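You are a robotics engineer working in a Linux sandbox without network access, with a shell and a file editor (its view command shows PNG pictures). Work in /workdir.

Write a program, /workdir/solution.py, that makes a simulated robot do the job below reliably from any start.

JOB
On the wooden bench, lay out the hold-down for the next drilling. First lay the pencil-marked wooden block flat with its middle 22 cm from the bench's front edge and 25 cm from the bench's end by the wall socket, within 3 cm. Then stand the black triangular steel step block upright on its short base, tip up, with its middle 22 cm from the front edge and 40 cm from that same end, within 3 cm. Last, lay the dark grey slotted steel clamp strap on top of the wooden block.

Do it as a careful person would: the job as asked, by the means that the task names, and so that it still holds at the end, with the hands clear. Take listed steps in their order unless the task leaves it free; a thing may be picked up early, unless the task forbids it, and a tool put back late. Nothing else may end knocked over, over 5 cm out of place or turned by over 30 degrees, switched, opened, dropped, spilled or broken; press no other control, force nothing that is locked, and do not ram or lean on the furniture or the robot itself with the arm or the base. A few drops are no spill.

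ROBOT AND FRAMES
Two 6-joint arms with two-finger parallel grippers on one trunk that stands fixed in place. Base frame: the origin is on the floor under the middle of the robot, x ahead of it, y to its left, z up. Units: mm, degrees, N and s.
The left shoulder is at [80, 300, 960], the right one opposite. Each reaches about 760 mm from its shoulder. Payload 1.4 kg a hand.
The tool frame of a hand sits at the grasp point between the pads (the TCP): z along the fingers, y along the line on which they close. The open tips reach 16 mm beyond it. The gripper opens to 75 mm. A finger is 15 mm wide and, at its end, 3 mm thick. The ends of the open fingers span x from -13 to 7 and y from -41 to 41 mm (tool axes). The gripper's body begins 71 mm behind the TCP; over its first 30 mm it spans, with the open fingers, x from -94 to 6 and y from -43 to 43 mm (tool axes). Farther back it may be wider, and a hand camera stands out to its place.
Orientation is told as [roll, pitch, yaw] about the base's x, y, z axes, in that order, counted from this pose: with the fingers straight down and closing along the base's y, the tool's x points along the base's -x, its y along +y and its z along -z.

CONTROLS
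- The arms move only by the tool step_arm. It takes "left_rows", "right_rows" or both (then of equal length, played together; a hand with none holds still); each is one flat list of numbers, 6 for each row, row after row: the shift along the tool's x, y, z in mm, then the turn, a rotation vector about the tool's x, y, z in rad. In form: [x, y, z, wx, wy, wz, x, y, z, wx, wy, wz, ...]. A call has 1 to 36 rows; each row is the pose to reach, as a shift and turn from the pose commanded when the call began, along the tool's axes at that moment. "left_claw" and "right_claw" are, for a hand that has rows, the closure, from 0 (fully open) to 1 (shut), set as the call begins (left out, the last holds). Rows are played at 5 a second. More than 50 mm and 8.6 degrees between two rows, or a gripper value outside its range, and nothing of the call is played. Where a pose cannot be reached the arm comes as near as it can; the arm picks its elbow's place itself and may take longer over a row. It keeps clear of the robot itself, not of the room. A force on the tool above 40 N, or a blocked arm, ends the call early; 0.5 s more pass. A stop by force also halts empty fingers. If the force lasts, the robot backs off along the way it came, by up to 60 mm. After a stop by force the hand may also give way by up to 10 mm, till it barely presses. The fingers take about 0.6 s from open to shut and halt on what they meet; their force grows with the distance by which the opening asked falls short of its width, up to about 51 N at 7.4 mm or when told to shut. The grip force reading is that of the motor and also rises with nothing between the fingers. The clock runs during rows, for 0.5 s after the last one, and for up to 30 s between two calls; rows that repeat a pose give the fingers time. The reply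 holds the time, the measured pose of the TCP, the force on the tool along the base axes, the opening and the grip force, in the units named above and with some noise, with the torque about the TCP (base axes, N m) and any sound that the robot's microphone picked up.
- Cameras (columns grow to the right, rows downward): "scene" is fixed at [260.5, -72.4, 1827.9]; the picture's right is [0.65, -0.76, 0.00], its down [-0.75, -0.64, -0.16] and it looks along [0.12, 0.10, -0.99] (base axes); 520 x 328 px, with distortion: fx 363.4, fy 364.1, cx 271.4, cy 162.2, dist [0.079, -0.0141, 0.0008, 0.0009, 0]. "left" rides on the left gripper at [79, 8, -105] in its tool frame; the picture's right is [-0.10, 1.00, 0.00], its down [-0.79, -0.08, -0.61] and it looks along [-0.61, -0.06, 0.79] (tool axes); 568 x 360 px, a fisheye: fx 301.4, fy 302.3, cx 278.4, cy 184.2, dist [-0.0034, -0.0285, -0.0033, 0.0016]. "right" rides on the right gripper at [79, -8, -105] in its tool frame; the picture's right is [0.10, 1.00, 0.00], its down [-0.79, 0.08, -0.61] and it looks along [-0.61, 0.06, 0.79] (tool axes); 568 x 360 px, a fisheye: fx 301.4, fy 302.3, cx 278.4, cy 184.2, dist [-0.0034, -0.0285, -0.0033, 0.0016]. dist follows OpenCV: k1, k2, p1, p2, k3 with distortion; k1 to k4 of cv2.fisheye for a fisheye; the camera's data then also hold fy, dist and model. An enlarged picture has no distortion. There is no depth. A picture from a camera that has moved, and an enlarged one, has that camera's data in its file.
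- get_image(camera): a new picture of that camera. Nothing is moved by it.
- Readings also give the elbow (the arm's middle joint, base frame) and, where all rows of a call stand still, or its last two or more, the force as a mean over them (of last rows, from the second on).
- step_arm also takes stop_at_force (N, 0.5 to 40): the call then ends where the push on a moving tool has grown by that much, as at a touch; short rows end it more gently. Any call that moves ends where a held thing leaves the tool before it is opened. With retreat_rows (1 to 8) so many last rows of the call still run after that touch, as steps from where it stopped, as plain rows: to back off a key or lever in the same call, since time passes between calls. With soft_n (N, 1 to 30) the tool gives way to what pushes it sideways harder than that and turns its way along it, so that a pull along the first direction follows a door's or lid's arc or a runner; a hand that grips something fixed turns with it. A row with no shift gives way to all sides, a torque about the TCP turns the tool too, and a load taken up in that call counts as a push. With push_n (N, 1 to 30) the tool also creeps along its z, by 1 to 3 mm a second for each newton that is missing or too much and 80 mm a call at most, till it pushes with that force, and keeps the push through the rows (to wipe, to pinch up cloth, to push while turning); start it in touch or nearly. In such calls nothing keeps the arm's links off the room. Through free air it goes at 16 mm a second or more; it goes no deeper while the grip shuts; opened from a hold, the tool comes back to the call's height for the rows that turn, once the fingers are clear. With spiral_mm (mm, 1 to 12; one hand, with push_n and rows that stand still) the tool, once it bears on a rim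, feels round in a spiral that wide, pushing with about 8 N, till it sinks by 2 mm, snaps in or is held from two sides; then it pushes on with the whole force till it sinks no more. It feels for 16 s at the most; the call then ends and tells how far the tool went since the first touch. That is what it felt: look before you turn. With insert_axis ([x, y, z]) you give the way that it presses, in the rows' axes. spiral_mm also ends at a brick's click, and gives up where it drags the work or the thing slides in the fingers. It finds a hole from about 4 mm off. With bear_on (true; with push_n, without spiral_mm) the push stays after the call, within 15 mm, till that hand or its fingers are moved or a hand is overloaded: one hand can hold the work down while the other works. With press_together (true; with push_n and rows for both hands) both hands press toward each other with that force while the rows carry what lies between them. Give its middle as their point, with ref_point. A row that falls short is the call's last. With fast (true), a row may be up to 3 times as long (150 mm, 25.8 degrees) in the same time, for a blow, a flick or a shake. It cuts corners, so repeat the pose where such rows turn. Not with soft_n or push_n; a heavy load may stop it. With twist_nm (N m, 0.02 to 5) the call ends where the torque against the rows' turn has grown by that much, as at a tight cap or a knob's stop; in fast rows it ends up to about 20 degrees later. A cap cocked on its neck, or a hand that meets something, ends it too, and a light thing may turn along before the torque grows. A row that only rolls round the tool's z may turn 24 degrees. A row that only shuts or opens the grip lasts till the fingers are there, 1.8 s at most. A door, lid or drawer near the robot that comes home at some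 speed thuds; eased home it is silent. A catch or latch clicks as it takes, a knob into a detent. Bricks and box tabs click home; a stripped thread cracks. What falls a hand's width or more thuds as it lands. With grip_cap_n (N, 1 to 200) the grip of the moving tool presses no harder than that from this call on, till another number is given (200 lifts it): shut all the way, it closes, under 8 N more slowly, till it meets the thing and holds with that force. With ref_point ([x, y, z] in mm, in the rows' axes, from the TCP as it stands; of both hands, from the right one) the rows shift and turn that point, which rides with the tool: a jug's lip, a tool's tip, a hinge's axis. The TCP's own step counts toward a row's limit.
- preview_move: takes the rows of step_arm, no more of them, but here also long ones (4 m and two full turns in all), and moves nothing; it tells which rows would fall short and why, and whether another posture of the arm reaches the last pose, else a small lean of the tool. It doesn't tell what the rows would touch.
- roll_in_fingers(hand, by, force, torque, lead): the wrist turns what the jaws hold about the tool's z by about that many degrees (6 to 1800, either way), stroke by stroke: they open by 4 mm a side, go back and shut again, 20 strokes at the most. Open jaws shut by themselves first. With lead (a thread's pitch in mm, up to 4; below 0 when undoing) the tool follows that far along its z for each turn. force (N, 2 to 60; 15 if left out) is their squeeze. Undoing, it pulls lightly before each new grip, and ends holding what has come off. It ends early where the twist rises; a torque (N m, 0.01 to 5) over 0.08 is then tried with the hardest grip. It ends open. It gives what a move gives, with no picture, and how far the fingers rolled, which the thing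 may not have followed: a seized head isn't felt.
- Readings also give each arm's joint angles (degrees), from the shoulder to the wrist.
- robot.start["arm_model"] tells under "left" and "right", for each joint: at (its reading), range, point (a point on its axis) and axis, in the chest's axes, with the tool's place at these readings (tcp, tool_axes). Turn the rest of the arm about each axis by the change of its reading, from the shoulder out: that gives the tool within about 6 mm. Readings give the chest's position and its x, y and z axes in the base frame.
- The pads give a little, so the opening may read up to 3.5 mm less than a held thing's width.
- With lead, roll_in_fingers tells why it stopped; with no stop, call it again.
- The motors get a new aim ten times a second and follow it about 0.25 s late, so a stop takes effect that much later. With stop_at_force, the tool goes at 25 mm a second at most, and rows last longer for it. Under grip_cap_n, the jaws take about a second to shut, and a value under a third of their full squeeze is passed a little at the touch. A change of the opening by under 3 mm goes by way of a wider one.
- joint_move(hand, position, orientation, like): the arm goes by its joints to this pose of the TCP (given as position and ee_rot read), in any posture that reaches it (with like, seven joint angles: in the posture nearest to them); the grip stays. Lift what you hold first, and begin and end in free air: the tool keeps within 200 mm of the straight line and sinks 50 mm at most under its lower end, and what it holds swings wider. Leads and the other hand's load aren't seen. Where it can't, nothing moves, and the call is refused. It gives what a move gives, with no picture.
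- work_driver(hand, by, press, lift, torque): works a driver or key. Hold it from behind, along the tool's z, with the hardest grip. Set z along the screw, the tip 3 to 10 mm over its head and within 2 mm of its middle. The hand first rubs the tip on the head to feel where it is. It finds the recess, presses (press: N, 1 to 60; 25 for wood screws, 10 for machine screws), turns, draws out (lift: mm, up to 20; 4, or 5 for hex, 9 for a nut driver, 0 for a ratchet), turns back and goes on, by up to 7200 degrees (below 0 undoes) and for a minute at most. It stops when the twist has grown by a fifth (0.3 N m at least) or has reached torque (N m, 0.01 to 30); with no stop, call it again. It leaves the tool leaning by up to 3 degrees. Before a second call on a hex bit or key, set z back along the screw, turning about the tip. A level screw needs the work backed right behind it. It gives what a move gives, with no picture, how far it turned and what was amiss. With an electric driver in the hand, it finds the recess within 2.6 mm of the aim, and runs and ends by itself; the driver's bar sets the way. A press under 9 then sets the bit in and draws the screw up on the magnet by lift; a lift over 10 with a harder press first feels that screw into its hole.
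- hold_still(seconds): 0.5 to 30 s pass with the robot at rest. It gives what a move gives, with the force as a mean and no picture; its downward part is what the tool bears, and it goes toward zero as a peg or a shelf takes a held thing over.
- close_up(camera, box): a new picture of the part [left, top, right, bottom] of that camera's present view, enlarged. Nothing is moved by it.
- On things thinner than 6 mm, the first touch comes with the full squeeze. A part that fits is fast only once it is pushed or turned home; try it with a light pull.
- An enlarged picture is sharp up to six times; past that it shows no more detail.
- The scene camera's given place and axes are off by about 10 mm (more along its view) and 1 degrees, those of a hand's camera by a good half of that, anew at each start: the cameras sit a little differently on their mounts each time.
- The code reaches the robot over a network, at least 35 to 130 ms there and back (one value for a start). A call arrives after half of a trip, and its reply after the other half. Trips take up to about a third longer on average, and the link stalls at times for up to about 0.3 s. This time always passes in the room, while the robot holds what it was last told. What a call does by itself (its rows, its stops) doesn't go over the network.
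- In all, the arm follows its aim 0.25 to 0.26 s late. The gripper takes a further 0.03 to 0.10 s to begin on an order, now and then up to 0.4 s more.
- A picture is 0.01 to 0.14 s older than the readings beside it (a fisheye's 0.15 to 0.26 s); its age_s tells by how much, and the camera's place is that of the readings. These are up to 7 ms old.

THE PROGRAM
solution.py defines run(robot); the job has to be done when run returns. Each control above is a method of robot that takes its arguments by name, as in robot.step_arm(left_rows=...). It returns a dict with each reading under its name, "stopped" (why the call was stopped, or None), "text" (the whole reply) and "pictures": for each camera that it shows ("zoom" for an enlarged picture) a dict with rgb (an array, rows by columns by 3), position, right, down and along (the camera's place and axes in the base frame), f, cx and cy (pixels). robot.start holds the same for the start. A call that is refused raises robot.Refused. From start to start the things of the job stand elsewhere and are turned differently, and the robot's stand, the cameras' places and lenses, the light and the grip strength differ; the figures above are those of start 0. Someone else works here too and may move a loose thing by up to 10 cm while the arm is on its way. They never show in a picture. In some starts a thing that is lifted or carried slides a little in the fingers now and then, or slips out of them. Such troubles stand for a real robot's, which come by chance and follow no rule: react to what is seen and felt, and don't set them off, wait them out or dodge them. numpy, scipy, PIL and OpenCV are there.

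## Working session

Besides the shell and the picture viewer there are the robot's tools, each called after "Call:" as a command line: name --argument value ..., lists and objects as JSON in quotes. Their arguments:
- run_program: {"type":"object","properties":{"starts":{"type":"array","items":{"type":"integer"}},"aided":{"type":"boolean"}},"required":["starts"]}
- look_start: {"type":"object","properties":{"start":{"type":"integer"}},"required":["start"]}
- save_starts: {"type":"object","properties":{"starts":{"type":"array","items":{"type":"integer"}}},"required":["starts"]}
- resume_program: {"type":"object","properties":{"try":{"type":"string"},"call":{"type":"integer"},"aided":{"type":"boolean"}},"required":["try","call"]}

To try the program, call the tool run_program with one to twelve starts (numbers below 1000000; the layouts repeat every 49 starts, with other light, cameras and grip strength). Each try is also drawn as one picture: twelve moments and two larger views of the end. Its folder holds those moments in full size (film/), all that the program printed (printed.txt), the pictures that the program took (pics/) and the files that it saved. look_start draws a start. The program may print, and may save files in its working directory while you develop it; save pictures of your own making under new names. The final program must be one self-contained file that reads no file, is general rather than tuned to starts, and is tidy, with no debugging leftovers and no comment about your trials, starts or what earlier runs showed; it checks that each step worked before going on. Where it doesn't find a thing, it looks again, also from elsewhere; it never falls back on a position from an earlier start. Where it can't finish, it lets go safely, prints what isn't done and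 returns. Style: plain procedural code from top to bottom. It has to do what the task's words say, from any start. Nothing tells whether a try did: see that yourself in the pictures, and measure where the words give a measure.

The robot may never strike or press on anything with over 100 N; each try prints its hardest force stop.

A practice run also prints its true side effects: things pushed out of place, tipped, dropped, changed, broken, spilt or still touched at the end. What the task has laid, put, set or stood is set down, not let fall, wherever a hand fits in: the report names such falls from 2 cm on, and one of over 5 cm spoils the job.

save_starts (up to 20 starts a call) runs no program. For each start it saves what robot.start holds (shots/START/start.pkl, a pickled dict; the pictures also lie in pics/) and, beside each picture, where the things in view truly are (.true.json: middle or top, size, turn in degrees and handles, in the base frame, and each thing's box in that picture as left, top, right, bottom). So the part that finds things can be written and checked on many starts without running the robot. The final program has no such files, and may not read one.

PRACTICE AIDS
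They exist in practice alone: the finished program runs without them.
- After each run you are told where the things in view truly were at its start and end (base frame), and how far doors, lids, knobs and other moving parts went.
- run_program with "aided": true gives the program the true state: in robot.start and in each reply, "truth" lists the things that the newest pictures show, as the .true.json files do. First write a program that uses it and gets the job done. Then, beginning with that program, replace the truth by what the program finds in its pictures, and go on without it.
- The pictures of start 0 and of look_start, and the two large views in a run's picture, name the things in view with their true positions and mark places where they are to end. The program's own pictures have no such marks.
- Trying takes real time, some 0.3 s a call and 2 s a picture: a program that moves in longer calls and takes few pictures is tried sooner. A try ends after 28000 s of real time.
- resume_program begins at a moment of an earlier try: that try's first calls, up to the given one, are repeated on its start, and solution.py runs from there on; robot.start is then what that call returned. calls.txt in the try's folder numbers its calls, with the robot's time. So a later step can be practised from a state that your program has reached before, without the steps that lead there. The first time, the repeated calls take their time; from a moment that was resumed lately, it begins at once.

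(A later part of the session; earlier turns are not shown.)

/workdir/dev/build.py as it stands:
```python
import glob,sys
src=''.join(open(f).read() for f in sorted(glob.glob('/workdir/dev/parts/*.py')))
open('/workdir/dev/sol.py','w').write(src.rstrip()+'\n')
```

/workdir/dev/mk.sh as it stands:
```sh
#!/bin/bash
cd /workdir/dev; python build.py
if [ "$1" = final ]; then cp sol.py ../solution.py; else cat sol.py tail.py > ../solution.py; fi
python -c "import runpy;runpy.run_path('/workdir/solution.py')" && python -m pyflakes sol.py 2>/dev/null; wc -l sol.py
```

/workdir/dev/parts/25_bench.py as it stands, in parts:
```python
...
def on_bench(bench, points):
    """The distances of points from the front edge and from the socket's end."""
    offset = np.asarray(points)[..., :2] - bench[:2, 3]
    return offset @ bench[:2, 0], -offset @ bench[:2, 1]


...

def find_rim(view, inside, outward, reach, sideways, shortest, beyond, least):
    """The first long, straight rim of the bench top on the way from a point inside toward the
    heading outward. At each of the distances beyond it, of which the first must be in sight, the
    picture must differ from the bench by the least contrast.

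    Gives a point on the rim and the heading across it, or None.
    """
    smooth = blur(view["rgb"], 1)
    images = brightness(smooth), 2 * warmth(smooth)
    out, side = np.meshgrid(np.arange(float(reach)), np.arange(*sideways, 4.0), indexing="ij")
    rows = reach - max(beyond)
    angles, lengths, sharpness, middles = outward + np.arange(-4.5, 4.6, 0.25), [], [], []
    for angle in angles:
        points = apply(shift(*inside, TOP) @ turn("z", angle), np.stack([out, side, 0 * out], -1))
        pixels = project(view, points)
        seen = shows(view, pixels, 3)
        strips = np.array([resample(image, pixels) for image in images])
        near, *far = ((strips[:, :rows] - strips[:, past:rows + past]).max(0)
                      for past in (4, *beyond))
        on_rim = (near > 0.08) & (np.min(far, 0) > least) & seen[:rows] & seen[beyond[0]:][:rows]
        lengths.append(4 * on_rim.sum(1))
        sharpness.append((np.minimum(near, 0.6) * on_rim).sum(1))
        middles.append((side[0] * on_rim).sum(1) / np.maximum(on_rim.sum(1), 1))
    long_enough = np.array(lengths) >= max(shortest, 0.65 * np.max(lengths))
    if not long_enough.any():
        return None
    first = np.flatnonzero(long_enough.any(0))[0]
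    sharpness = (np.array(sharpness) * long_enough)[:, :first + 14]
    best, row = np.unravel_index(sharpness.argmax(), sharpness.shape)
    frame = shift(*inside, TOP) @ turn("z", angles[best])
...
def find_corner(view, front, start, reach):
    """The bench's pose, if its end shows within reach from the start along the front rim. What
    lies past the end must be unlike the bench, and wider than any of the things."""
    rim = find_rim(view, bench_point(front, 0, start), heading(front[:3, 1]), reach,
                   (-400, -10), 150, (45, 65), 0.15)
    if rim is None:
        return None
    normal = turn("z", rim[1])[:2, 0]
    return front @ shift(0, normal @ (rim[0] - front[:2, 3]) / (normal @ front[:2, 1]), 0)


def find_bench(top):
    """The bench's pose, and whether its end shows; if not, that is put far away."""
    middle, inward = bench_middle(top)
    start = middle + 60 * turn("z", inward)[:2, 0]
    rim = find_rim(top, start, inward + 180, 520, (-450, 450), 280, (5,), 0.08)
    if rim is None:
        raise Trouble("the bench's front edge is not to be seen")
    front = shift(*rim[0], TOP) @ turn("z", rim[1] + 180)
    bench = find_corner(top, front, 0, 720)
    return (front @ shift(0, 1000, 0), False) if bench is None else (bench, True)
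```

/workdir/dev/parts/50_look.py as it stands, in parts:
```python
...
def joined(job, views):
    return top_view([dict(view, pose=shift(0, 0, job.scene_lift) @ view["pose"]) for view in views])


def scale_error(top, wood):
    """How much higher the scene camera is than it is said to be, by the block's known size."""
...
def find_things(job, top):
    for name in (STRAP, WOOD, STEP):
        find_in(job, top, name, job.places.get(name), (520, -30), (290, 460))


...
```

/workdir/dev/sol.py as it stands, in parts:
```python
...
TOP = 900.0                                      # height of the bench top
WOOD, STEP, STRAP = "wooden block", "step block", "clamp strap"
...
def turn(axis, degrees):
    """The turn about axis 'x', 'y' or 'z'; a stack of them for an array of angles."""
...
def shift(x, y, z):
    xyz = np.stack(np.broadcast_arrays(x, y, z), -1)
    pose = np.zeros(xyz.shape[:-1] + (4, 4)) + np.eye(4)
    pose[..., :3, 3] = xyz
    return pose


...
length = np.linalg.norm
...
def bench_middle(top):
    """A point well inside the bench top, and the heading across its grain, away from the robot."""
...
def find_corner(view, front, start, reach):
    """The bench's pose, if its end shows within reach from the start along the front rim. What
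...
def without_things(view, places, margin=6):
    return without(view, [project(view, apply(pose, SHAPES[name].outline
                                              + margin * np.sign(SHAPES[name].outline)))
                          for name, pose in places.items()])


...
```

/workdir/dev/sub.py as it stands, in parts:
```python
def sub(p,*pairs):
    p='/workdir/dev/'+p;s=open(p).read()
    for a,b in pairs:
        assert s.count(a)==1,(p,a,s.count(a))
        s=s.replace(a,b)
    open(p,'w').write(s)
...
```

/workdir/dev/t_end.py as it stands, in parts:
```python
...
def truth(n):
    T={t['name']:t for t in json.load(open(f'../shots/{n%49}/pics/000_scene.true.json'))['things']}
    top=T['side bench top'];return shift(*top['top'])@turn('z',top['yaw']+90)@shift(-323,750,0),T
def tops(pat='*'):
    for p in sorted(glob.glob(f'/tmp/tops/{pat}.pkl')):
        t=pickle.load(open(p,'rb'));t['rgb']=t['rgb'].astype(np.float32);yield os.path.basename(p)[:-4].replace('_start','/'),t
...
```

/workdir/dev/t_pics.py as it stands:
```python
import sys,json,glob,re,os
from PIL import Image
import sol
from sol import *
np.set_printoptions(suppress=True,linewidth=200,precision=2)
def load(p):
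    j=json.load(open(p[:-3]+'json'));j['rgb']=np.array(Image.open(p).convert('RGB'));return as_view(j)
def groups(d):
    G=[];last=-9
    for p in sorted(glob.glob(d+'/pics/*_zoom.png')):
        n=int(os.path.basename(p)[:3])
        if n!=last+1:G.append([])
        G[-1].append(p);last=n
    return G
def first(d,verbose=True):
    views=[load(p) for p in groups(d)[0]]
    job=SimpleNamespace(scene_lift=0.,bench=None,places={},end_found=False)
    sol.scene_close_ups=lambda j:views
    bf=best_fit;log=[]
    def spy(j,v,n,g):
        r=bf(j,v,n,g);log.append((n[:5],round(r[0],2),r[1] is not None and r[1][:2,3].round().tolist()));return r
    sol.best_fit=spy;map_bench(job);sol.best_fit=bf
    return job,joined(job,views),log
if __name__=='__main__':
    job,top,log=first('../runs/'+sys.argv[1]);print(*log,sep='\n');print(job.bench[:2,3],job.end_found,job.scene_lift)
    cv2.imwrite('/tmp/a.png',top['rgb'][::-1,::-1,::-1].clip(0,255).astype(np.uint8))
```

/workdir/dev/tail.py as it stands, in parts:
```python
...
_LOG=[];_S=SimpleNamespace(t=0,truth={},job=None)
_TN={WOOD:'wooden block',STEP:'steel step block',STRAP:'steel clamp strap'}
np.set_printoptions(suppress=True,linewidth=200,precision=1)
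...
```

```bash
cd /workdir; sed -n 520,960p solution.py
```

```text
        best_yaw[total > best] = yaw
        best = np.maximum(best, total)
    depth, along = on_bench(bench, grid[margin:-margin, margin:-margin])
    peaks = np.argwhere((best == cv2.dilate(best, np.ones((int(30 / spacing),) * 2)))
                        & (depth > -10) & (depth < WORK_DEPTH) & (along > -10))
    peaks = sorted(peaks, key=lambda peak: -best[tuple(peak)])[:8]
    return [resting(name, rest, *(middle + (peak - inner) * spacing), best_yaw[tuple(peak)], floor)
            for peak in peaks]


def mass_point(name, pose):
    return apply(pose, SHAPES[name].mass[None])[..., 0, :]


def underside(name, pose):
    return apply(pose, SHAPES[name].corners)[..., 2].min(-1)


def room_on_wood(wood, strap):
    """How far the strap's centre of mass lies inside the rim of the block's top."""
    x, y, _ = apply(inverse(wood), mass_point(STRAP, strap)[None])[0]
    return min(75 - abs(x), 25 - abs(y))


def gap(points, places):
    """The least distance from each set of points to the things (below 0: inside one)."""
    least = np.full(points.shape[:-2], np.inf)
    for name, pose in places.items():
        faces = (SHAPES[name].faces @ inverse(pose)).astype(np.float32)
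        distance = points.astype(np.float32) @ faces[:, :3].T + faces[:, 3]
        least = np.minimum(least, distance.max(-1).min(-1))
    return least


def all_but(places, *names):
    return {name: pose for name, pose in places.items() if name not in names}


# ---------------------------------------------------------------- where a hand truly is

# The outline of an open finger as the hand's camera sees it (tool frame), around the metal.
FINGER_OUTLINE = np.array([(6.5, 60, -46), (6.5, 44.5, -12), (6.5, 40, 16), (6.5, 37.5, 16),
                           (-4, 37.5, 16), (-39, 37.5, -32)])


def fit_mount(view, mount):
    """The camera's pose in the tool frame, shifted till the open fingers fit; and the match."""
    dark, bright = [], []
    for side in (1, -1):
        outline = FINGER_OUTLINE * (1, side, 1)
        for start, end in zip(outline, outline[1:]):
            count = int(4 + length(end - start) / 5)
            points = start + (end - start) * ((np.arange(count) + 0.5) / count)[:, None]
            across = side * unit(np.cross(end - start, start - mount[:3, 3]))
            dark.append(points + across)
            bright.append(points - across)
    dark, bright = np.vstack(dark), np.vstack(bright)
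    best = np.zeros(3)
    for spacing, count in ((2.5, 8), (1.0, 3), (0.3, 4)):
        widen = (bright - dark) * max(spacing - 1, 0) / 2
        steps = spacing * np.arange(-count, count + 1)
        shifts = best + np.stack(np.meshgrid(steps, steps, steps), -1).reshape(-1, 1, 3)
        light = brightness(blur(view["rgb"], max(spacing, 0.7)))
        inner, outer = (resample(light, project(dict(view, pose=mount), points - shifts))
                        for points in (dark - widen, bright + widen))
        match = np.tanh((outer - inner) / 0.5).mean(1)
        best = shifts[match.argmax(), 0]
    return match.max(), shift(*best) @ mount


def without(view, outlines):
    """The view with what lies within each set of pixels marked as not seen."""
    seen = view.get("seen", np.ones(view["rgb"].shape[:2], bool)).astype(np.uint8)
    for pixels in outlines:
        cv2.fillConvexPoly(seen, cv2.convexHull(pixels.astype(np.int32)), 0)
    return dict(view, seen=seen > 0)


def without_things(view, places, margin=6):
    return without(view, [project(view, apply(pose, SHAPES[name].outline
                                              + margin * np.sign(SHAPES[name].outline)))
                          for name, pose in places.items()])


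def without_fingers(view, mount, opening):
    finger = np.vstack([finger_points(opening - 3), finger_points(opening + 3) + (0, 0, 2)])
    return without(view, [project(dict(view, pose=mount), finger * (1, side, 1))
                          for side in (1, -1)])


def without_floor(view, bench):
    """The view of a hand's camera with what lies beside the bench top marked as not seen."""
    corners = np.array([(3, 3), (3, 1400), (640, 1400), (640, 3), (3, 3)])
    rim = bench_point(bench, *np.vstack(np.linspace(corners[:-1], corners[1:], 200, axis=1)).T)
    pixels = project(view, np.c_[rim, np.full(len(rim), TOP)]).astype(np.int32)
    over_bench = cv2.fillPoly(np.zeros(view["seen"].shape, np.uint8), [pixels], 1) > 0
    return dict(view, seen=view["seen"] & over_bench)


def grain(rgb, seen):
    """The fine pattern of the bare wood, evened out, and where there is bare wood."""
    score = woodiness(blur(rgb, 1.5))
    bare = seen & (score > np.percentile(score[seen], 75) - 0.7)
    bare = cv2.erode(bare.astype(np.float32), np.ones((5, 5)))
    light = np.log(rgb @ np.float32([0, 0.3, 0.7]) + 8)

    def mean(image, sigma):
        return blur(image * bare, sigma) / (blur(bare, sigma) + 1e-3)

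    fine = (mean(light, 1) - mean(light, 4)) * bare
    strength = np.sqrt(mean(fine ** 2, 6))
    return fine / (strength + 0.5 * strength.sum() / (bare.sum() + 1) + 1e-4), bare


def matched_patches(map_grain, view, half, search, stride):
    """Rows of (x, y) of a patch of bench by the view's pose and (x, y) of it in the top view."""
    grid = plane_grid(MAP_CORNER, MAP_SHAPE)
    rays = grid - view["pose"][:3, 3]
    pixels = project(view, grid)
    sharp = (rays ** 2).sum(-1) < 3 * view["f"] * (view["pose"][2, 3] - TOP)
    seen = shows(view, pixels, 2) & sharp & (unit(rays) @ view["pose"][:3, 2] > 0.45)
    if not seen.any():
        return np.zeros((0, 4))
    pattern, bare = grain(resample(blur(view["rgb"], 0.7), pixels), seen)
    padded, size = np.pad(map_grain, search), 2 * half + 1
    cover = cv2.blur(bare, (size, size))[half:-half:stride, half:-half:stride]
    matches = []
    for i, j in stride * np.argwhere(cover > 0.8):
        score = cv2.matchTemplate(padded[i:i + size + 2 * search, j:j + size + 2 * search],
                                  pattern[i:i + size, j:j + size], cv2.TM_CCORR_NORMED)
        a, b = np.unravel_index(score.argmax(), score.shape)
        if 0 < min(a, b) and max(a, b) < 2 * search:
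            fine = [0.5 * (s[0] - s[2]) / (s[0] + s[2] - 2 * s[1] - 1e-9)
                    for s in (score[a - 1:a + 2, b], score[a, b - 1:b + 2])]
            here = MAP_CORNER + (i + half, j + half)
            matches.append(np.r_[here, here + (a - search, b - search) + fine])
    return np.array(matches).reshape(-1, 4)


def locate_camera(map_grain, view):
    """The true pose of a hand's camera, from the grain in its picture; None if it fits nowhere."""
    guess = pose = view["pose"]
    for half, search, stride, slack in ((20, 55, 12, 3), (16, 12, 10, 2), (14, 4, 10, 1.5)):
        matches = matched_patches(map_grain, dict(view, pose=pose), half, search, stride)
        if len(matches) < 15:
            return None
        _, agree = cv2.findHomography(matches[:, :2], matches[:, 2:], cv2.RANSAC, slack,
                                      maxIters=20000, confidence=0.999)
        good = matches[agree.ravel() > 0]
        own = apply(inverse(pose), np.c_[good[:, :2], np.full(len(good), TOP)])

        def misses(change):
            trial = nudged(guess, change)
            return np.r_[(onto_plane(trial[:3, 3], apply(trial, own)) - good[:, 2:]).ravel(),
                         change / (20, 20, 10, 4, 4, 4)]

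        fit = least_squares(misses, difference(pose, guess), loss="soft_l1")
        pose = nudged(guess, fit.x)
    fitting = (length(fit.fun[:-6].reshape(-1, 2), axis=1) < slack).sum()
    return pose if fitting >= max(25, 0.4 * len(matches)) else None


# ---------------------------------------------------------------- moving the arms

PARKED = np.array([66.0, -14.0, 93.0, 91.5, 0.0, 0.0])      # left arm; out of the scene's way
CLEAR = TOP + 110                                # an empty hand travels above this


def pose_read(reply, side):
    roll, pitch, yaw = reply[side + "_ee_rot"]
    return (shift(*reply[side + "_position"]) @ turn("z", yaw) @ turn("y", pitch)
            @ turn("x", roll) @ turn("y", 180))


def new_hand(start, side):
    pose = pose_read(start, side)
    joints = joints_for(side, pose)
    return SimpleNamespace(
        side=side, read=pose, width=start[side + "_grip_width"],
        commanded=pose, command_known=False,     # the pose that the next rows are counted from
        aim=joints, trend=np.zeros(6), bias=np.zeros(6),
        load=0.0, load_point=np.zeros(3), holds=None,
        mount=None, mount_match=-1.0, sightings=[], errors=np.zeros(12))


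def skew(errors):
    """The shift and turn from the robot's base frame to the frame of the top view."""
    return nudged(shift(500, 0, TOP), errors[:6]) @ shift(-500, 0, -TOP)


def true_pose(side, joints, errors):
    return skew(errors) @ tool_at(side, joints + errors[6:])


def believed(hand):
    return true_pose(hand.side, joints_for(hand.side, hand.read), hand.errors)


def joints_to(hand, poses):
    """The joint readings at which the hand truly has these poses."""
    return joints_for(hand.side, inverse(skew(hand.errors)) @ poses) - hand.errors[6:]


def note(job, reply):
    for hand in job.hands.values():
        hand.read, hand.width = pose_read(reply, hand.side), reply[hand.side + "_grip_width"]
    return reply


def play(job, hand, path, load=None, opening=None, **options):
    """Send joint angles, one set a row, with allowance for friction and for the sag under a
    load, which changes evenly on the way to the one given."""
    loads = np.linspace(hand.load, hand.load if load is None else load, len(path) + 1)[1:]
    sag = -np.degrees(levers(hand.side, path, hand.load_point) * loads[:, None] / STIFFNESS)
    if opening is not None:
        options[hand.side + "_claw"] = 1 - opening / OPEN
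    commands = [hand.commanded]
    for joints, sunk in zip(path, sag):
        hand.trend = np.clip(hand.trend + (joints - hand.aim) / 0.15, -1, 1)
        hand.aim = joints
        command = tool_at(hand.side, joints - sunk + hand.trend * STICKING + hand.bias)
        rows_needed = length(difference(command, commands[-1]).reshape(2, 3), axis=1) / (48, 8)
        commands += between(commands[-1], command, 1 + int(rows_needed.max()))
    hand.load = loads[-1]
    for first in range(1, len(commands), 36):
        steps = inverse(hand.commanded) @ np.array(commands[first:first + 36])
        rows = np.c_[steps[:, :3, 3], Rotation.from_matrix(steps[:, :3, :3]).as_rotvec()]
        reply = note(job, job.robot.step_arm(**{hand.side + "_rows": rows.ravel().tolist()},
                                             **options))
        hand.commanded = hand.commanded @ steps[-1]
        if reply["stopped"]:
            restart_from_reading(hand)
            raise Trouble(reply["stopped"])


def restart_from_reading(hand):
    hand.commanded, hand.command_known = hand.read, False
    hand.aim, hand.bias, hand.load = joints_for(hand.side, hand.read), np.zeros(6), 0.0


def follow(job, hand, path, speed, **options):
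    """Go along a path of joint angles, easing in and out; speed is the top one, in mm a row."""
    path = np.vstack([hand.aim, path])
    tools = tool_at(hand.side, path)
    steps = inverse(tools[:-1]) @ tools[1:]
    angles = np.degrees(Rotation.from_matrix(steps[:, :3, :3]).magnitude())
    way = np.r_[0, np.cumsum(np.maximum(length(steps[:, :3, 3], axis=1), 6 * angles) + 1e-6)]
    count = int(way[-1] / speed * np.pi / 2) + 2
    stops = way[-1] * (1 - np.cos(np.pi * np.arange(1, count + 1) / count)) / 2
    play(job, hand, np.array([np.interp(stops, way, joint) for joint in path.T]).T, **options)


def glide(job, hand, pose, speed, **options):
    """Go straight to a true pose that is near."""
    poses = between(true_pose(hand.side, hand.aim, hand.errors), pose, 10)
    follow(job, hand, joints_to(hand, np.array(poses)), speed, **options)


def off_aim(hand):
    """The shift from where the hand should be to where it is."""
    return hand.read[:3, 3] - tool_at(hand.side, hand.aim)[:3, 3]


def settle(job, hand, within):
    """Take out what the soft joints have left of the way."""
    for _ in range(4):
        if length(off_aim(hand)) < within:
            return
        missing = hand.aim - joints_for(hand.side, hand.read)
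        hand.trend = np.where(abs(missing) > 0.12, np.sign(missing), hand.trend)
        hand.bias = np.clip(hand.bias + 0.7 * missing, -4, 4)
        play(job, hand, np.array([hand.aim] * 2))


def set_opening(job, hand, opening, **options):
    play(job, hand, np.array([hand.aim] * 5), opening=opening, **options)


def raised(hand, path):
    """The joint angles with the shoulder lifted so far that the hand is clear of everything."""
    path = path.copy()
    for _ in range(3):
        points = apply(true_pose(hand.side, path, hand.errors), hand_points())
        reach = length(points[..., :2] - shoulder(hand.side)[:2], axis=-1)
        too_low = np.maximum(CLEAR - points[..., 2], 0)
        path[:, 1] -= np.degrees(too_low / np.maximum(reach, 250)).max(1)
    return path


def travel(job, hand, joints):
    """Take the empty hand up, across and down to the joint angles."""
    start, end = raised(hand, np.array([hand.aim, joints]))
    hand.bias = np.zeros(6)
    follow(job, hand, np.vstack([np.linspace(hand.aim, start, 5),
                                 raised(hand, np.linspace(start, end, 30)),
                                 np.linspace(end, joints, 5)]), 36)
    if length(off_aim(hand)) > 25 and hand.command_known:
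        restart_from_reading(hand)
        raise Trouble(f"the {hand.side} hand did not get to its place")


def park(job, hand):
    joints = PARKED * (SIDE[hand.side], 1, 1, 1, 1, 1)
    if abs(hand.aim - joints).max() > 1:
        travel(job, hand, joints)
    if not hand.command_known:
        pose = tool_at(hand.side, joints)
        angles = Rotation.from_matrix((pose @ turn("y", 180))[:3, :3]).as_euler("xyz", degrees=True)
        note(job, job.robot.joint_move(hand=hand.side, position=pose[:3, 3].tolist(),
                                       orientation=angles.tolist()))
        hand.commanded, hand.command_known = pose, True


def leave_start(job, hand):
    """The fingers may start right in front of the bench's rim: back off before going up."""
    glide(job, hand, shift(-25, 0, 0) @ hand.read, 20, opening=OPEN)
    glide(job, hand, shift(-15, 0, 1010 - hand.read[2, 3]) @ hand.read, 30)
    park(job, hand)


# ---------------------------------------------------------------- looking

FOUND = {WOOD: 0.62, STEP: 0.75, STRAP: 0.72}    # the least match that counts as the thing
FOUND_NEAR = {WOOD: 0.43, STEP: 0.55, STRAP: 0.62}      # the same where it was seen just before


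def scene_close_ups(job):
    """Enlarged pictures of the scene camera that cover what the arms can reach."""
    area = (plane_grid((300, -440), (24, 42), 20) if not job.end_found
            else apply(job.bench, plane_grid((-20, -720), (20, 39), 20, 0)))
    pixels = project(job.scene, area).reshape(-1, 2)
    size = np.array(job.scene["rgb"].shape[1::-1])
    views = []
    for tile in np.ndindex(3, 3):
        low = np.rint(size * 0.323 * tile).astype(int)
        high = np.minimum(low + np.rint(size * 0.354).astype(int), size)
        if ((pixels > low) & (pixels < high)).all(1).sum() > 4:
            reply = job.robot.close_up(camera="scene", box=low.tolist() + high.tolist())
            views.append(as_view(reply["pictures"]["zoom"]))
    return views


def joined(job, views):
    return top_view([dict(view, pose=shift(0, 0, job.scene_lift) @ view["pose"]) for view in views])


def scale_error(top, wood):
    """How much higher the scene camera is than it is said to be, by the block's known size."""
    ray = top["pose"][:3, 3] - wood[:3, 3]
    _, fitted = fit_pose(top, WOOD, lambda v: nudged(wood, np.r_[np.r_[v[:2], 0] + ray * v[3] / 100,
                                                                 0, 0, v[2]]),
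                         (2, 2, 1, 2))
    return float(np.clip(wood[2, 3] - fitted[2, 3], -35, 35))


def glance(job, hand):
    """A picture of the hand's camera, with the pose that the camera is believed to have."""
    note(job, job.robot.hold_still(seconds=0.5))
    view = as_view(job.robot.get_image(camera=hand.side)["pictures"][hand.side])
    if hand.width > OPEN - 1:
        match, mount = fit_mount(view, inverse(hand.read) @ view["pose"])
        if match > hand.mount_match:
            hand.mount_match, hand.mount = match, mount
    return dict(without_fingers(view, hand.mount, hand.width), pose=believed(hand) @ hand.mount)


def look(job, hand):
    """A picture of the empty hand's camera with its true pose, and whether the grain in it
    confirmed that pose. Each such sighting improves what is known of the arm's errors."""
    view = glance(job, hand)
    camera = locate_camera(job.grain, without_things(view, job.places))
    if camera is None:
        return view, False
    hand.sightings.append((joints_for(hand.side, hand.read), camera))

    def misses(errors):
        each = np.array([difference(seen @ inverse(hand.mount), true_pose(hand.side, at, errors))
                         for at, seen in hand.sightings]) / (3, 3, 3, 0.5, 0.5, 0.5)
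        each[-1] *= 5
        return np.r_[each.ravel(), errors / (20, 20, 4, 1, 1, 1, 1, 1, 1, 2.5, 2.5, 2.5)]

    hand.errors = least_squares(misses, hand.errors).x
    return dict(view, pose=camera), True


def look_over(job, hand, point):
    """Look at the bench round a point, from above and as near as the arm reaches."""
    azimuth = heading(point - shoulder(hand.side)[:2])
    for back in range(60, 400, 20):
        place = point - back * turn("z", azimuth)[:2, 0]
        joints = joints_to(hand, aimed((*place, TOP + 150), azimuth, 25))
        if joint_room(joints) > 4:
            travel(job, hand, joints)
            return look(job, hand)
    raise Trouble("a part of the bench is out of the hands' sight")


def nearest_hand(job, point):
    return min(job.hands.values(), key=lambda hand: length(point[:2] - shoulder(hand.side)[:2]))


def view_for(job, view, name):
    """The view without the parts that would mislead a fit of this thing."""
    if name == WOOD and not is_far(view["pose"][:3, 3]):
        view = without_floor(view, job.bench)
    return without_things(view, all_but(job.places, WOOD, STEP, name), 3)


def best_fit(job, view, name, guesses):
    """The best match and pose from the guesses; the strap is also tried end for end."""
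    view = view_for(job, view, name)
    match, pose = max((fit_resting(view, name, guess) for guess in guesses),
                      key=lambda fit: fit[0], default=(-1, None))
    if name == STRAP and match > 0.5:
        floor = TOP + 18 * (WOOD in job.places and room_on_wood(job.places[WOOD], pose) > 0)
        ray = pose[:3, 3] - view["pose"][:3, 3]
        pose = shift(*ray * (floor - underside(name, pose)) / ray[2]) @ pose
        match, pose = max((fit_resting(view, name, nudged(pose, (0, 0, 0, 0, 0, yaw)))
                           for yaw in (0, 180)), key=lambda fit: fit[0])
    return match, pose


def find_in(job, view, name, expected, middle, half):
    """Note the thing's pose, or that it is not to be seen: look first where it is expected,
    which counts in favour of a match, and then within half (x, y) of the middle."""
    best, found = FOUND[name], None
    if expected is not None:
        guesses = [shift(x, y, 0) @ expected for x, y in ((0, 0), (7, 0), (-7, 0), (0, 7), (0, -7))]
        match, pose = best_fit(job, view, name, guesses)
        if match + 0.1 > best and length(pose[:3, 3] - expected[:3, 3]) < 25:
            best, found = match + 0.1, pose
    for rest in SHAPES[name].rests:
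        if best > FOUND[name] + 0.15:
            break
        guesses = scan(view, job.bench, name, rest, np.asarray(middle), half, TOP, 2.5)
        match, pose = best_fit(job, view, name, guesses)
        match -= 0.04 * (rest is not FLAT)
        if match > best:
            best, found = match, pose
    job.places.pop(name, None)
    if found is not None:
```

```bash
cd /workdir; sed -n 960,1075p solution.py; cat dev/sub.py; cd dev; python t_pics.py 034_start344
```

```text
    if found is not None:
        job.places[name] = found


def find_things(job, top):
    for name in (STRAP, WOOD, STEP):
        find_in(job, top, name, job.places.get(name), (520, -30), (290, 460))


def find_with_hands(job, name, expected):
    """Look for a thing from close by: first where it is expected, then all over."""
    points = [bench_point(job.bench, depth, along)
              for along in (100, 280, 460, 640) for depth in (90, 240)]
    if expected is not None:
        points = sorted(points + [expected[:2, 3]], key=lambda p: length(p - expected[:2, 3]))
    for point in points:
        hand = nearest_hand(job, point)
        park(job, job.hands["left" if hand.side == "right" else "right"])
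        view, _ = look_over(job, hand, point)
        find_in(job, view, name, expected, point, (130, 130))
        if name in job.places:
            break
    park(job, hand)


def map_bench(job):
    """Make the top view and find the bench, the things and the free wood in it."""
    job.end_found = False
    views = scene_close_ups(job)
    for first in (True, False):
        top = joined(job, views)
        job.bench, job.end_found = find_bench(top)
        find_things(job, top)
        if first and WOOD in job.places:
            job.scene_lift += scale_error(top, job.places[WOOD])
    top = without_things(top, job.places)
    depth, _ = on_bench(job.bench, plane_grid(MAP_CORNER, MAP_SHAPE))
    job.grain, bare = grain(top["rgb"], top["seen"] & (depth > 3))
    taken = ~without_things(dict(top, seen=np.ones(MAP_SHAPE, bool)), job.places, 20)["seen"]
    job.free_radius = cv2.distanceTransform(np.uint8((bare > 0) | taken), cv2.DIST_L2, 3)


def get_bearings(job):
    """Find the bench, and let each hand find out where it truly is over it."""
    map_bench(job)
    for hand in job.hands.values():
        _, abreast = on_bench(job.bench, shoulder(hand.side))
        for inward in (150, 50, 250, -50, 350):
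            along = max(abreast + SIDE[hand.side] * inward, 270 - inward)
            view, confirmed = look_over(job, hand, bench_point(job.bench, 130, along))
            if confirmed and not job.end_found:
                bench = find_corner(without_things(view, job.places), job.bench, along + 100, 470)
                if bench is not None:
                    job.bench, job.end_found = bench, True
            if confirmed and job.end_found:
                break
        park(job, hand)
        if not job.end_found:
            raise Trouble("the bench's end is not to be seen")
    job.has_bearings = True


def survey(job):
    """Find all three things anew; the hands are out of the way."""
    expected = dict(job.places)
    if job.has_bearings:
        find_things(job, joined(job, scene_close_ups(job)))
    else:
        get_bearings(job)
    for name in SHAPES:
        if name not in job.places or name == job.doubted and job.troubles > 1:
            find_with_hands(job, name, expected.get(name))


# ---------------------------------------------------------------- planning

SHORT_OF_GOAL = (0, 6, 12, 17)                   # how far a thing may be put short of its goal
RELAY_COST = 7.0
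HOOK, HOOK_DEPTH, HOOK_STROKE = np.array([6.5, 0.0, 16.0]), 14.0, 85.0


def is_upright(pose):
    return pose[2, 0] > 0.95


def grip_width(name, pose):
    """The thing's narrower level axis, along which the fingers close, and its size there."""
    sizes = np.where(abs(pose[2, :3]) < 0.3, np.ptp(SHAPES[name].corners, axis=0), np.inf)
    return pose[:3, sizes.argmin()], sizes.min()


def combinations(*choices):
    return (values.ravel() for values in np.meshgrid(*choices))


def tip_depth(tilt):
    """How far the fingertips reach below the TCP."""
    return 16 * np.cos(np.radians(tilt)) + 6.5 * abs(np.sin(np.radians(tilt)))


def as_grips(name, pose, tools, costs, opening):
    """From tool poses about a level frame under the thing's centre of mass, and from either end
    of it: those that keep off bench and thing, in the thing's own frame, and their costs."""
    above = apply(tools, hand_points()[len(finger_points(OPEN)) * 2:])[..., 2].min(-1)
    costs = np.tile(np.where(above > 8, costs + np.maximum(22 - above, 0) ** 2 / 60, np.inf), 2)
    level = (shift(*mass_point(name, pose)[:2], underside(name, pose))
             @ turn("z", heading(grip_width(name, pose)[0]) + np.array([[90], [-90]])))
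    grips = (inverse(pose) @ level @ tools).reshape(-1, 4, 4)
    thing = {name: np.eye(4)}
    usable = (np.isfinite(costs) & (gap(apply(grips, hand_points(opening)), thing) > 5)
              & (gap(apply(grips, np.linspace((0, -30, 10), (0, 30, 10), 13)), thing) < -3))
    return grips[usable], costs[usable], opening


def grips_on(name, pose):
    """Grips that hold the thing by its flat sides, their costs, and the opening to come with."""
def sub(p,*pairs):
    p='/workdir/dev/'+p;s=open(p).read()
    for a,b in pairs:
        assert s.count(a)==1,(p,a,s.count(a))
        s=s.replace(a,b)
    open(p,'w').write(s)
def between(p,a,b,new):
    p='/workdir/dev/'+p;s=open(p).read();i=s.index(a);j=s.index(b,i) if b else len(s)
    open(p,'w').write(s[:i]+new+s[j:])
('clamp', np.float64(0.84), [517.0, -245.0])
('clamp', np.float64(0.84), [518.0, -245.0])
('woode', np.float64(0.77), [590.0, 293.0])
('woode', np.float64(0.86), [591.0, 293.0])
('step ', np.float64(0.99), [489.0, 18.0])
('clamp', np.float64(0.86), [517.0, -231.0])
('woode', np.float64(0.99), [584.0, 289.0])
('step ', np.float64(0.98), [488.0, 23.0])
[426.16 316.3 ] True -29.043280598795718
```

View /tmp/a.png

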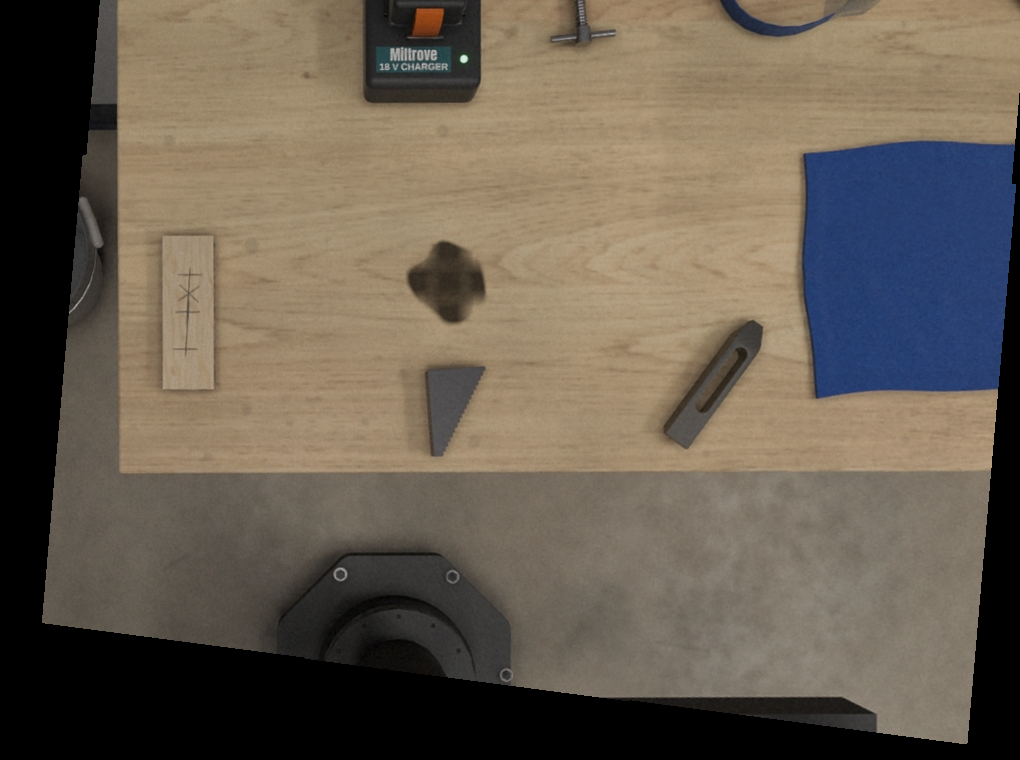

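```bash
cd /workdir/dev; cat t_end2.py; echo ----; cat t_end.py | head -50; echo ----; cat mk_tops.py; ls ../runs | wc -l; ls ../runs | sed 's/_start.*//' | sort | uniq -c | tr '\n' ';'; nproc; head -5 ../runs/034_start344/printed.txt; ls ../runs/034_start344
```

```text
from t_end import *
n=0
for tag,t in tops(sys.argv[1]):
    B,T=truth(t['start'])
    try: b,f=find_bench(t)
    except Trouble: print(tag,'NOFRONT',end=' | ');continue
    d,a=on_bench(b,B[:3,3]);n+=1
    if not f: print(tag,'--',end=' | ')
    elif abs(a)>35 or abs(d)>35: print(tag,'BAD %.0f %.0f'%(d,a),end=' | ')
print(n)
----
exec(open('/workdir/dev/build.py').read())
from t_pics import *
import pickle
def truth(n):
    T={t['name']:t for t in json.load(open(f'../shots/{n%49}/pics/000_scene.true.json'))['things']}
    top=T['side bench top'];return shift(*top['top'])@turn('z',top['yaw']+90)@shift(-323,750,0),T
def tops(pat='*'):
    for p in sorted(glob.glob(f'/tmp/tops/{pat}.pkl')):
        t=pickle.load(open(p,'rb'));t['rgb']=t['rgb'].astype(np.float32);yield os.path.basename(p)[:-4].replace('_start','/'),t
if __name__=='__main__':
  for tag,t in tops(sys.argv[1]):
    B,T=truth(t['start'])
    try: b,f=find_bench(t)
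    except Trouble: print(tag,'NOFRONT',end=' | ');continue
    d,a=on_bench(b,B[:3,3]);o=f'{tag} '
    if not f: print(o+'--',end=' | ');continue
    if abs(a)>40: print(o+'BAD %.0f'%a,end=' | ');continue
    sm=blur(t['rgb'],1);ims=brightness(sm),2*warmth(sm)
    D=np.arange(10,400,4.)
    def at(al):
        px=project(t,np.c_[bench_point(b,D,al+0*D),TOP+0*D]);return np.array([resample(i,px[None])[0] for i in ims]),shows(t,px,3)
    i0,s0=at(3)
    for by in (45,70):
        i1,s1=at(-by);s=s0&s1
        o+='%d:%.2f '%(4*s.sum(),np.percentile((i0-i1).max(0)[s],20) if s.any() else 0)
    print(o,end='| ')
----
from t_pics import *
import pickle
os.makedirs('/tmp/tops',exist_ok=True)
for d in sorted(glob.glob('../runs/0*')):
    tag=d[8:]
    if tag<'007' or os.path.exists(f'/tmp/tops/{tag}.pkl'): continue
    G=groups(d)
    if not G or len(G[0])<4: continue
    t=top_view([load(p) for p in G[0]]);t['rgb']=t['rgb'].clip(0,255).astype(np.uint8);t['start']=int(tag.split('start')[1])
    pickle.dump(t,open(f'/tmp/tops/{tag}.pkl','wb'))
for i in os.listdir('../shots'):
    if os.path.exists(f'/tmp/tops/s{i}.pkl'): continue
    s=pickle.load(open(f'../shots/{i}/start.pkl','rb'))
    t=top_view([as_view(s['pictures']['scene'])]);t['rgb']=t['rgb'].clip(0,255).astype(np.uint8);t['start']=int(i)
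    pickle.dump(t,open(f'/tmp/tops/s{i}.pkl','wb'))
147
      1 002;      1 005;     12 006;      8 007;      1 008;      1 009;      1 010;      1 011;      1 012;      1 013;      1 014;      1 015;      2 016;      2 017;      1 018;      1 019;      6 020;      8 021;     12 022;     12 023;     12 024;     12 025;      3 026;     12 027;      1 028;      1 029;      3 030;      4 031;      1 032;     12 033;     12 034;2
Done: the block, the step block and the strap are in their places.
calls.txt
film
film.png
pics
printed.txt
solution.py
```

```bash
cd /workdir/dev; cp ../solution.py /tmp/solution_v033.py; cp -r parts /tmp/parts_v033
python - <<'E'
from sub import *
sub('parts/25_bench.py',
('''def find_rim(view, inside, outward, reach, sideways, shortest, beyond, least):
    """The first long, straight rim of the bench top on the way from a point inside toward the
    heading outward. At each of the distances beyond it, of which the first must be in sight, the
    picture must differ from the bench by the least contrast.
''','''def find_rim(view, inside, outward, reach, sideways, shortest, share, beyond, least):
    """The first long, straight rim of the bench top on the way from a point inside toward the
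    heading outward. It must fill the given share of its line, as far as that is in sight. At each
    of the distances beyond it, of which the first must be in sight, the picture must differ from
    the bench by the least contrast.
'''),
('''        on_rim = (near > 0.08) & (np.min(far, 0) > least) & seen[:rows] & seen[beyond[0]:][:rows]
        lengths.append(4 * on_rim.sum(1))
''','''        in_sight = seen[:rows] & seen[beyond[0]:][:rows]
        on_rim = (near > 0.08) & (np.min(far, 0) > least) & in_sight
        lengths.append(4 * on_rim.sum(1) * (on_rim.sum(1) >= share * in_sight.sum(1)))
'''),
('''    """The bench's pose, if its end shows within reach from the start along the front rim. What
    lies past the end must be unlike the bench, and wider than any of the things."""
''','''    """The bench's pose, if its end shows within reach from the start along the front rim. All
    that lies past the end must be unlike the bench, for more than the width of any thing."""
'''),
("(-400, -10), 150, (45, 65), 0.15)","(-400, -10), 150, 0.65, (45, 12, 22, 33, 65), 0.15)"),
("(-450, 450), 280, (5,), 0.08)","(-450, 450), 280, 0, (5,), 0.08)"))
E
./mk.sh final; python mk_tops.py; ls /tmp/tops | wc -l; time python t_end2.py '0*'
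```

```text
1611 sol.py
181
007/23 -- | 007/5 -- | 007/8 -- | 016/5 -- | 017/5 -- | 019/5 -- | 022/10 -- | 022/13 -- | 024/36 -- | 025/106 -- | 027/209 -- | 033/314 -- | 033/342 -- | 034/351 BAD -22 47 | 128
real	4m55.516s
user	3m20.492s
sys	0m3.603s
```

```bash
cd /workdir/dev; cat > t_end3.py <<'E'
from t_end import *
import runpy
old=runpy.run_path('/tmp/solution_v033.py')
pat=sys.argv[1]
for tag,t in tops(pat):
    middle,inward=bench_middle(t)
    rim=find_rim(t,middle+60*turn('z',inward)[:2,0],inward+180,520,(-450,450),280,0,(5,),0.08)
    front=shift(*rim[0],TOP)@turn('z',rim[1]+180)
    a=find_corner(t,front,0,720);b=old['find_corner'](t,front,0,720)
    if a is None and b is None: continue
    if a is None or b is None or length(a[:2,3]-b[:2,3])>2: print(tag,'new',None if a is None else a[:2,3].round(),'old',None if b is None else b[:2,3].round(),flush=True)
print('end',pat)
E
(OMP_NUM_THREADS=1 python t_end3.py '0[012]*' > /tmp/e1.txt 2>&1 & OMP_NUM_THREADS=1 python t_end3.py '03*' > /tmp/e2.txt 2>&1; wait); cat /tmp/e1.txt /tmp/e2.txt; python t_pics.py 034_start351 | tail -1
```

```text
007/8 new None old [406. 224.]
023/22 new [383. 313.] old [383. 301.]
024/22 new [383. 313.] old [383. 301.]
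025/106 new None old [412. 250.]
end 0[012]*
034/351 new [441. 297.] old [441. 280.]
end 03*
[434.88 286.12] True -35.0
```

View /tmp/a.png

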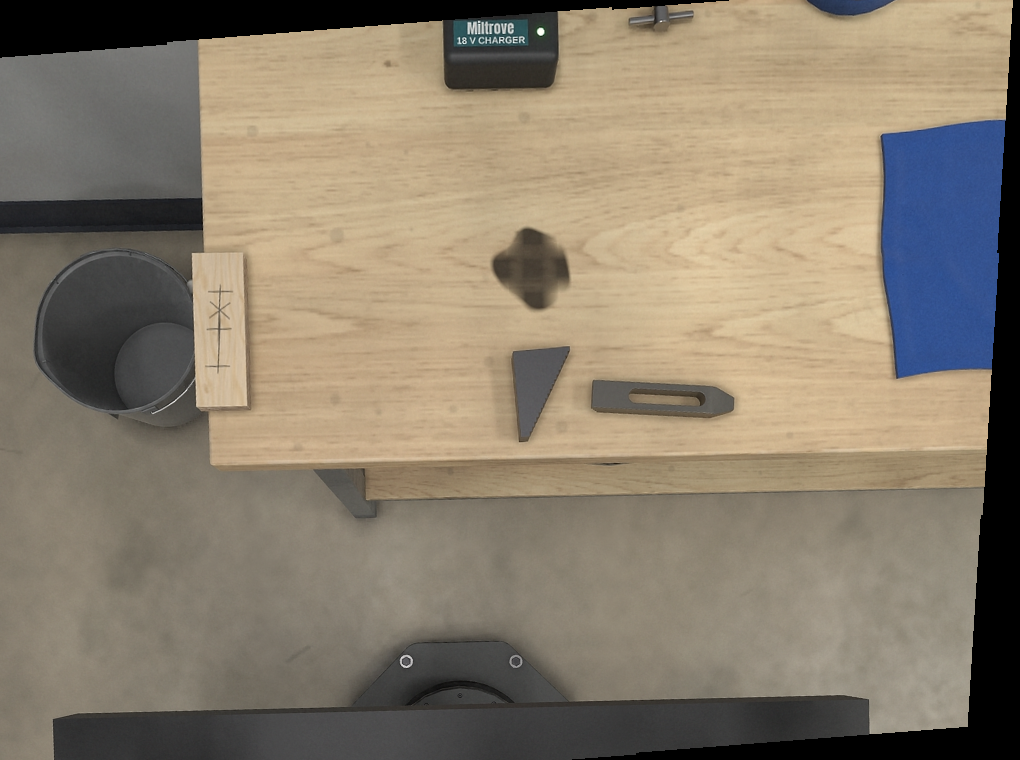

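```bash
cd /workdir/dev; python - <<'E'
from sub import *
sub('parts/25_bench.py',("150, 0.65, (45,","150, 0.5, (45,"))
sub('parts/50_look.py',
('''    for first in (True, False):
        top = joined(job, views)
        job.bench, job.end_found = find_bench(top)
        find_things(job, top)
        if first and WOOD in job.places:
            job.scene_lift += scale_error(top, job.places[WOOD])
    top = without_things(top, job.places)
''','''    top = joined(job, views)
    job.bench, _ = find_bench(top)
    find_things(job, top)
    if WOOD in job.places:
        job.scene_lift += scale_error(top, job.places[WOOD])
        top = joined(job, views)
        find_things(job, top)
    top = without_things(top, job.places)        # so that no thing's edge is taken for a rim
    job.bench, job.end_found = find_bench(top)
'''))
E
./mk.sh final
cat > t_map.py <<'E'
from t_end import *
NAMES={WOOD:'wooden block',STEP:'steel step block',STRAP:'steel clamp strap'}
os.makedirs('/tmp/maps',exist_ok=True)
ds=[d for d in sorted(glob.glob('../runs/0*')) if d[8:11]>='020' and groups(d) and len(groups(d)[0])>=4]
k,n=int(sys.argv[1]),int(sys.argv[2])
if len(sys.argv)>3: ds=[d for d in ds if re.search(sys.argv[3],d)]
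for d in ds[k::n]:
    st=int(d.split('start')[1]);B,T=truth(st)
    try: job,top,log=first(d)
    except Trouble as e: print(d[8:],'TROUBLE',e,flush=True);continue
    pickle.dump((job,top['rgb'].clip(0,255).astype(np.uint8),{k:v for k,v in top.items() if k!='rgb'}),open('/tmp/maps/'+d[8:]+'.pkl','wb'))
    o=f'{d[8:]:14s} end {int(job.end_found)} lift {job.scene_lift:5.0f} '
    for name,tn in NAMES.items():
        if name not in job.places: o+=' missing ';continue
        e=np.subtract(on_bench(job.bench,job.places[name][:3,3]),on_bench(B,np.array(T[tn]['middle'])))
        o+=' (%4.0f %4.0f)'%(e[0],e[1] if job.end_found else 0)
    print(o,flush=True)
E
(OMP_NUM_THREADS=1 OPENBLAS_NUM_THREADS=1 python t_map.py 0 2 > /tmp/m0.txt 2>&1 & OMP_NUM_THREADS=1 OPENBLAS_NUM_THREADS=1 python t_map.py 1 2 > /tmp/m1.txt 2>&1; wait); sort /tmp/m0.txt /tmp/m1.txt
```

```text
1613 sol.py
                                                                                 ~~~~~^^^^^^^^^^
                                                                                 ~~~~~^^^^^^^^^^
    e=np.subtract(on_bench(job.bench,job.places[name][:3,3]),on_bench(B,np.array(T[tn]['middle'])))
    e=np.subtract(on_bench(job.bench,job.places[name][:3,3]),on_bench(B,np.array(T[tn]['middle'])))
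  File "/workdir/dev/t_map.py", line 15, in <module>
  File "/workdir/dev/t_map.py", line 15, in <module>
KeyError: 'middle'
KeyError: 'middle'
Traceback (most recent call last):
Traceback (most recent call last):
```

```bash
cd /workdir/dev; python - <<'E'
import json
for t in json.load(open('../shots/1/pics/000_scene.true.json'))['things']: print({k:v for k,v in t.items() if k!='box'})
E
```

```text
{'name': 'wooden block', 'centre': [576.0, 277.0, 909.0], 'size': [150.0, 50.0, 18.0], 'yaw': 0.0, 'tilt': 0, 'foot_top_z': [900.0, 918.0]}
{'name': 'side bench top', 'top': [743.0, -400.0, 900.0], 'size': [1488.0, 638.0], 'yaw': -90.0}
{'name': 'steel step block', 'centre': [478.0, 13.0, 913.0], 'size': [25.0, 56.0, 84.0], 'yaw': -176.0, 'tilt': 90, 'foot_top_z': [900.0, 925.0]}
{'name': 'steel clamp strap', 'centre': [507.0, -242.0, 910.0], 'size': [27.0, 144.0, 20.0], 'yaw': -126.0, 'tilt': 0, 'foot_top_z': [900.0, 920.0]}
{'name': 'microfibre cloth', 'centre': [620.0, -458.0, 903.0], 'corners': [[734.0, -333.0, 903.0], [490.0, -345.0, 904.0], [501.0, -592.0, 903.0], [744.0, -579.0, 904.0]], 'top_z': 905.0, 'own_corners': [[501.0, -592.0, 903.0], [744.0, -579.0, 904.0], [734.0, -333.0, 903.0], [490.0, -345.0, 904.0]], 'lies_open': 1.0}
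{'name': 'spare cap screw', 'centre': [518.0, -640.0, 916.0], 'size': [19.0, 18.0, 33.0], 'yaw': 0.0, 'tilt': 180, 'foot_top_z': [900.0, 933.0]}
{'name': 'left side bench drawer', 'centre': [616.0, -71.0, 778.0], 'handles': [[434.0, -71.0, 798.0]], 'moves': 'slides', 'axis': [-1.0, 0.0, 0.0], 'now': 0.0, 'shut_open': [0.0, 415.0]}
```

```bash
cd /workdir/dev; sed -i "s/T\[tn\]\['middle'\]/T[tn]['centre']/" t_map.py
(OMP_NUM_THREADS=1 OPENBLAS_NUM_THREADS=1 python t_map.py 0 2 > /tmp/m0.txt 2>&1 & OMP_NUM_THREADS=1 OPENBLAS_NUM_THREADS=1 python t_map.py 1 2 > /tmp/m1.txt 2>&1; wait); sort /tmp/m0.txt /tmp/m1.txt
```

```text
Still running in the background as job /tmp/bash_jobs.1000/b71cc00a69d6 (pid 9752).
```

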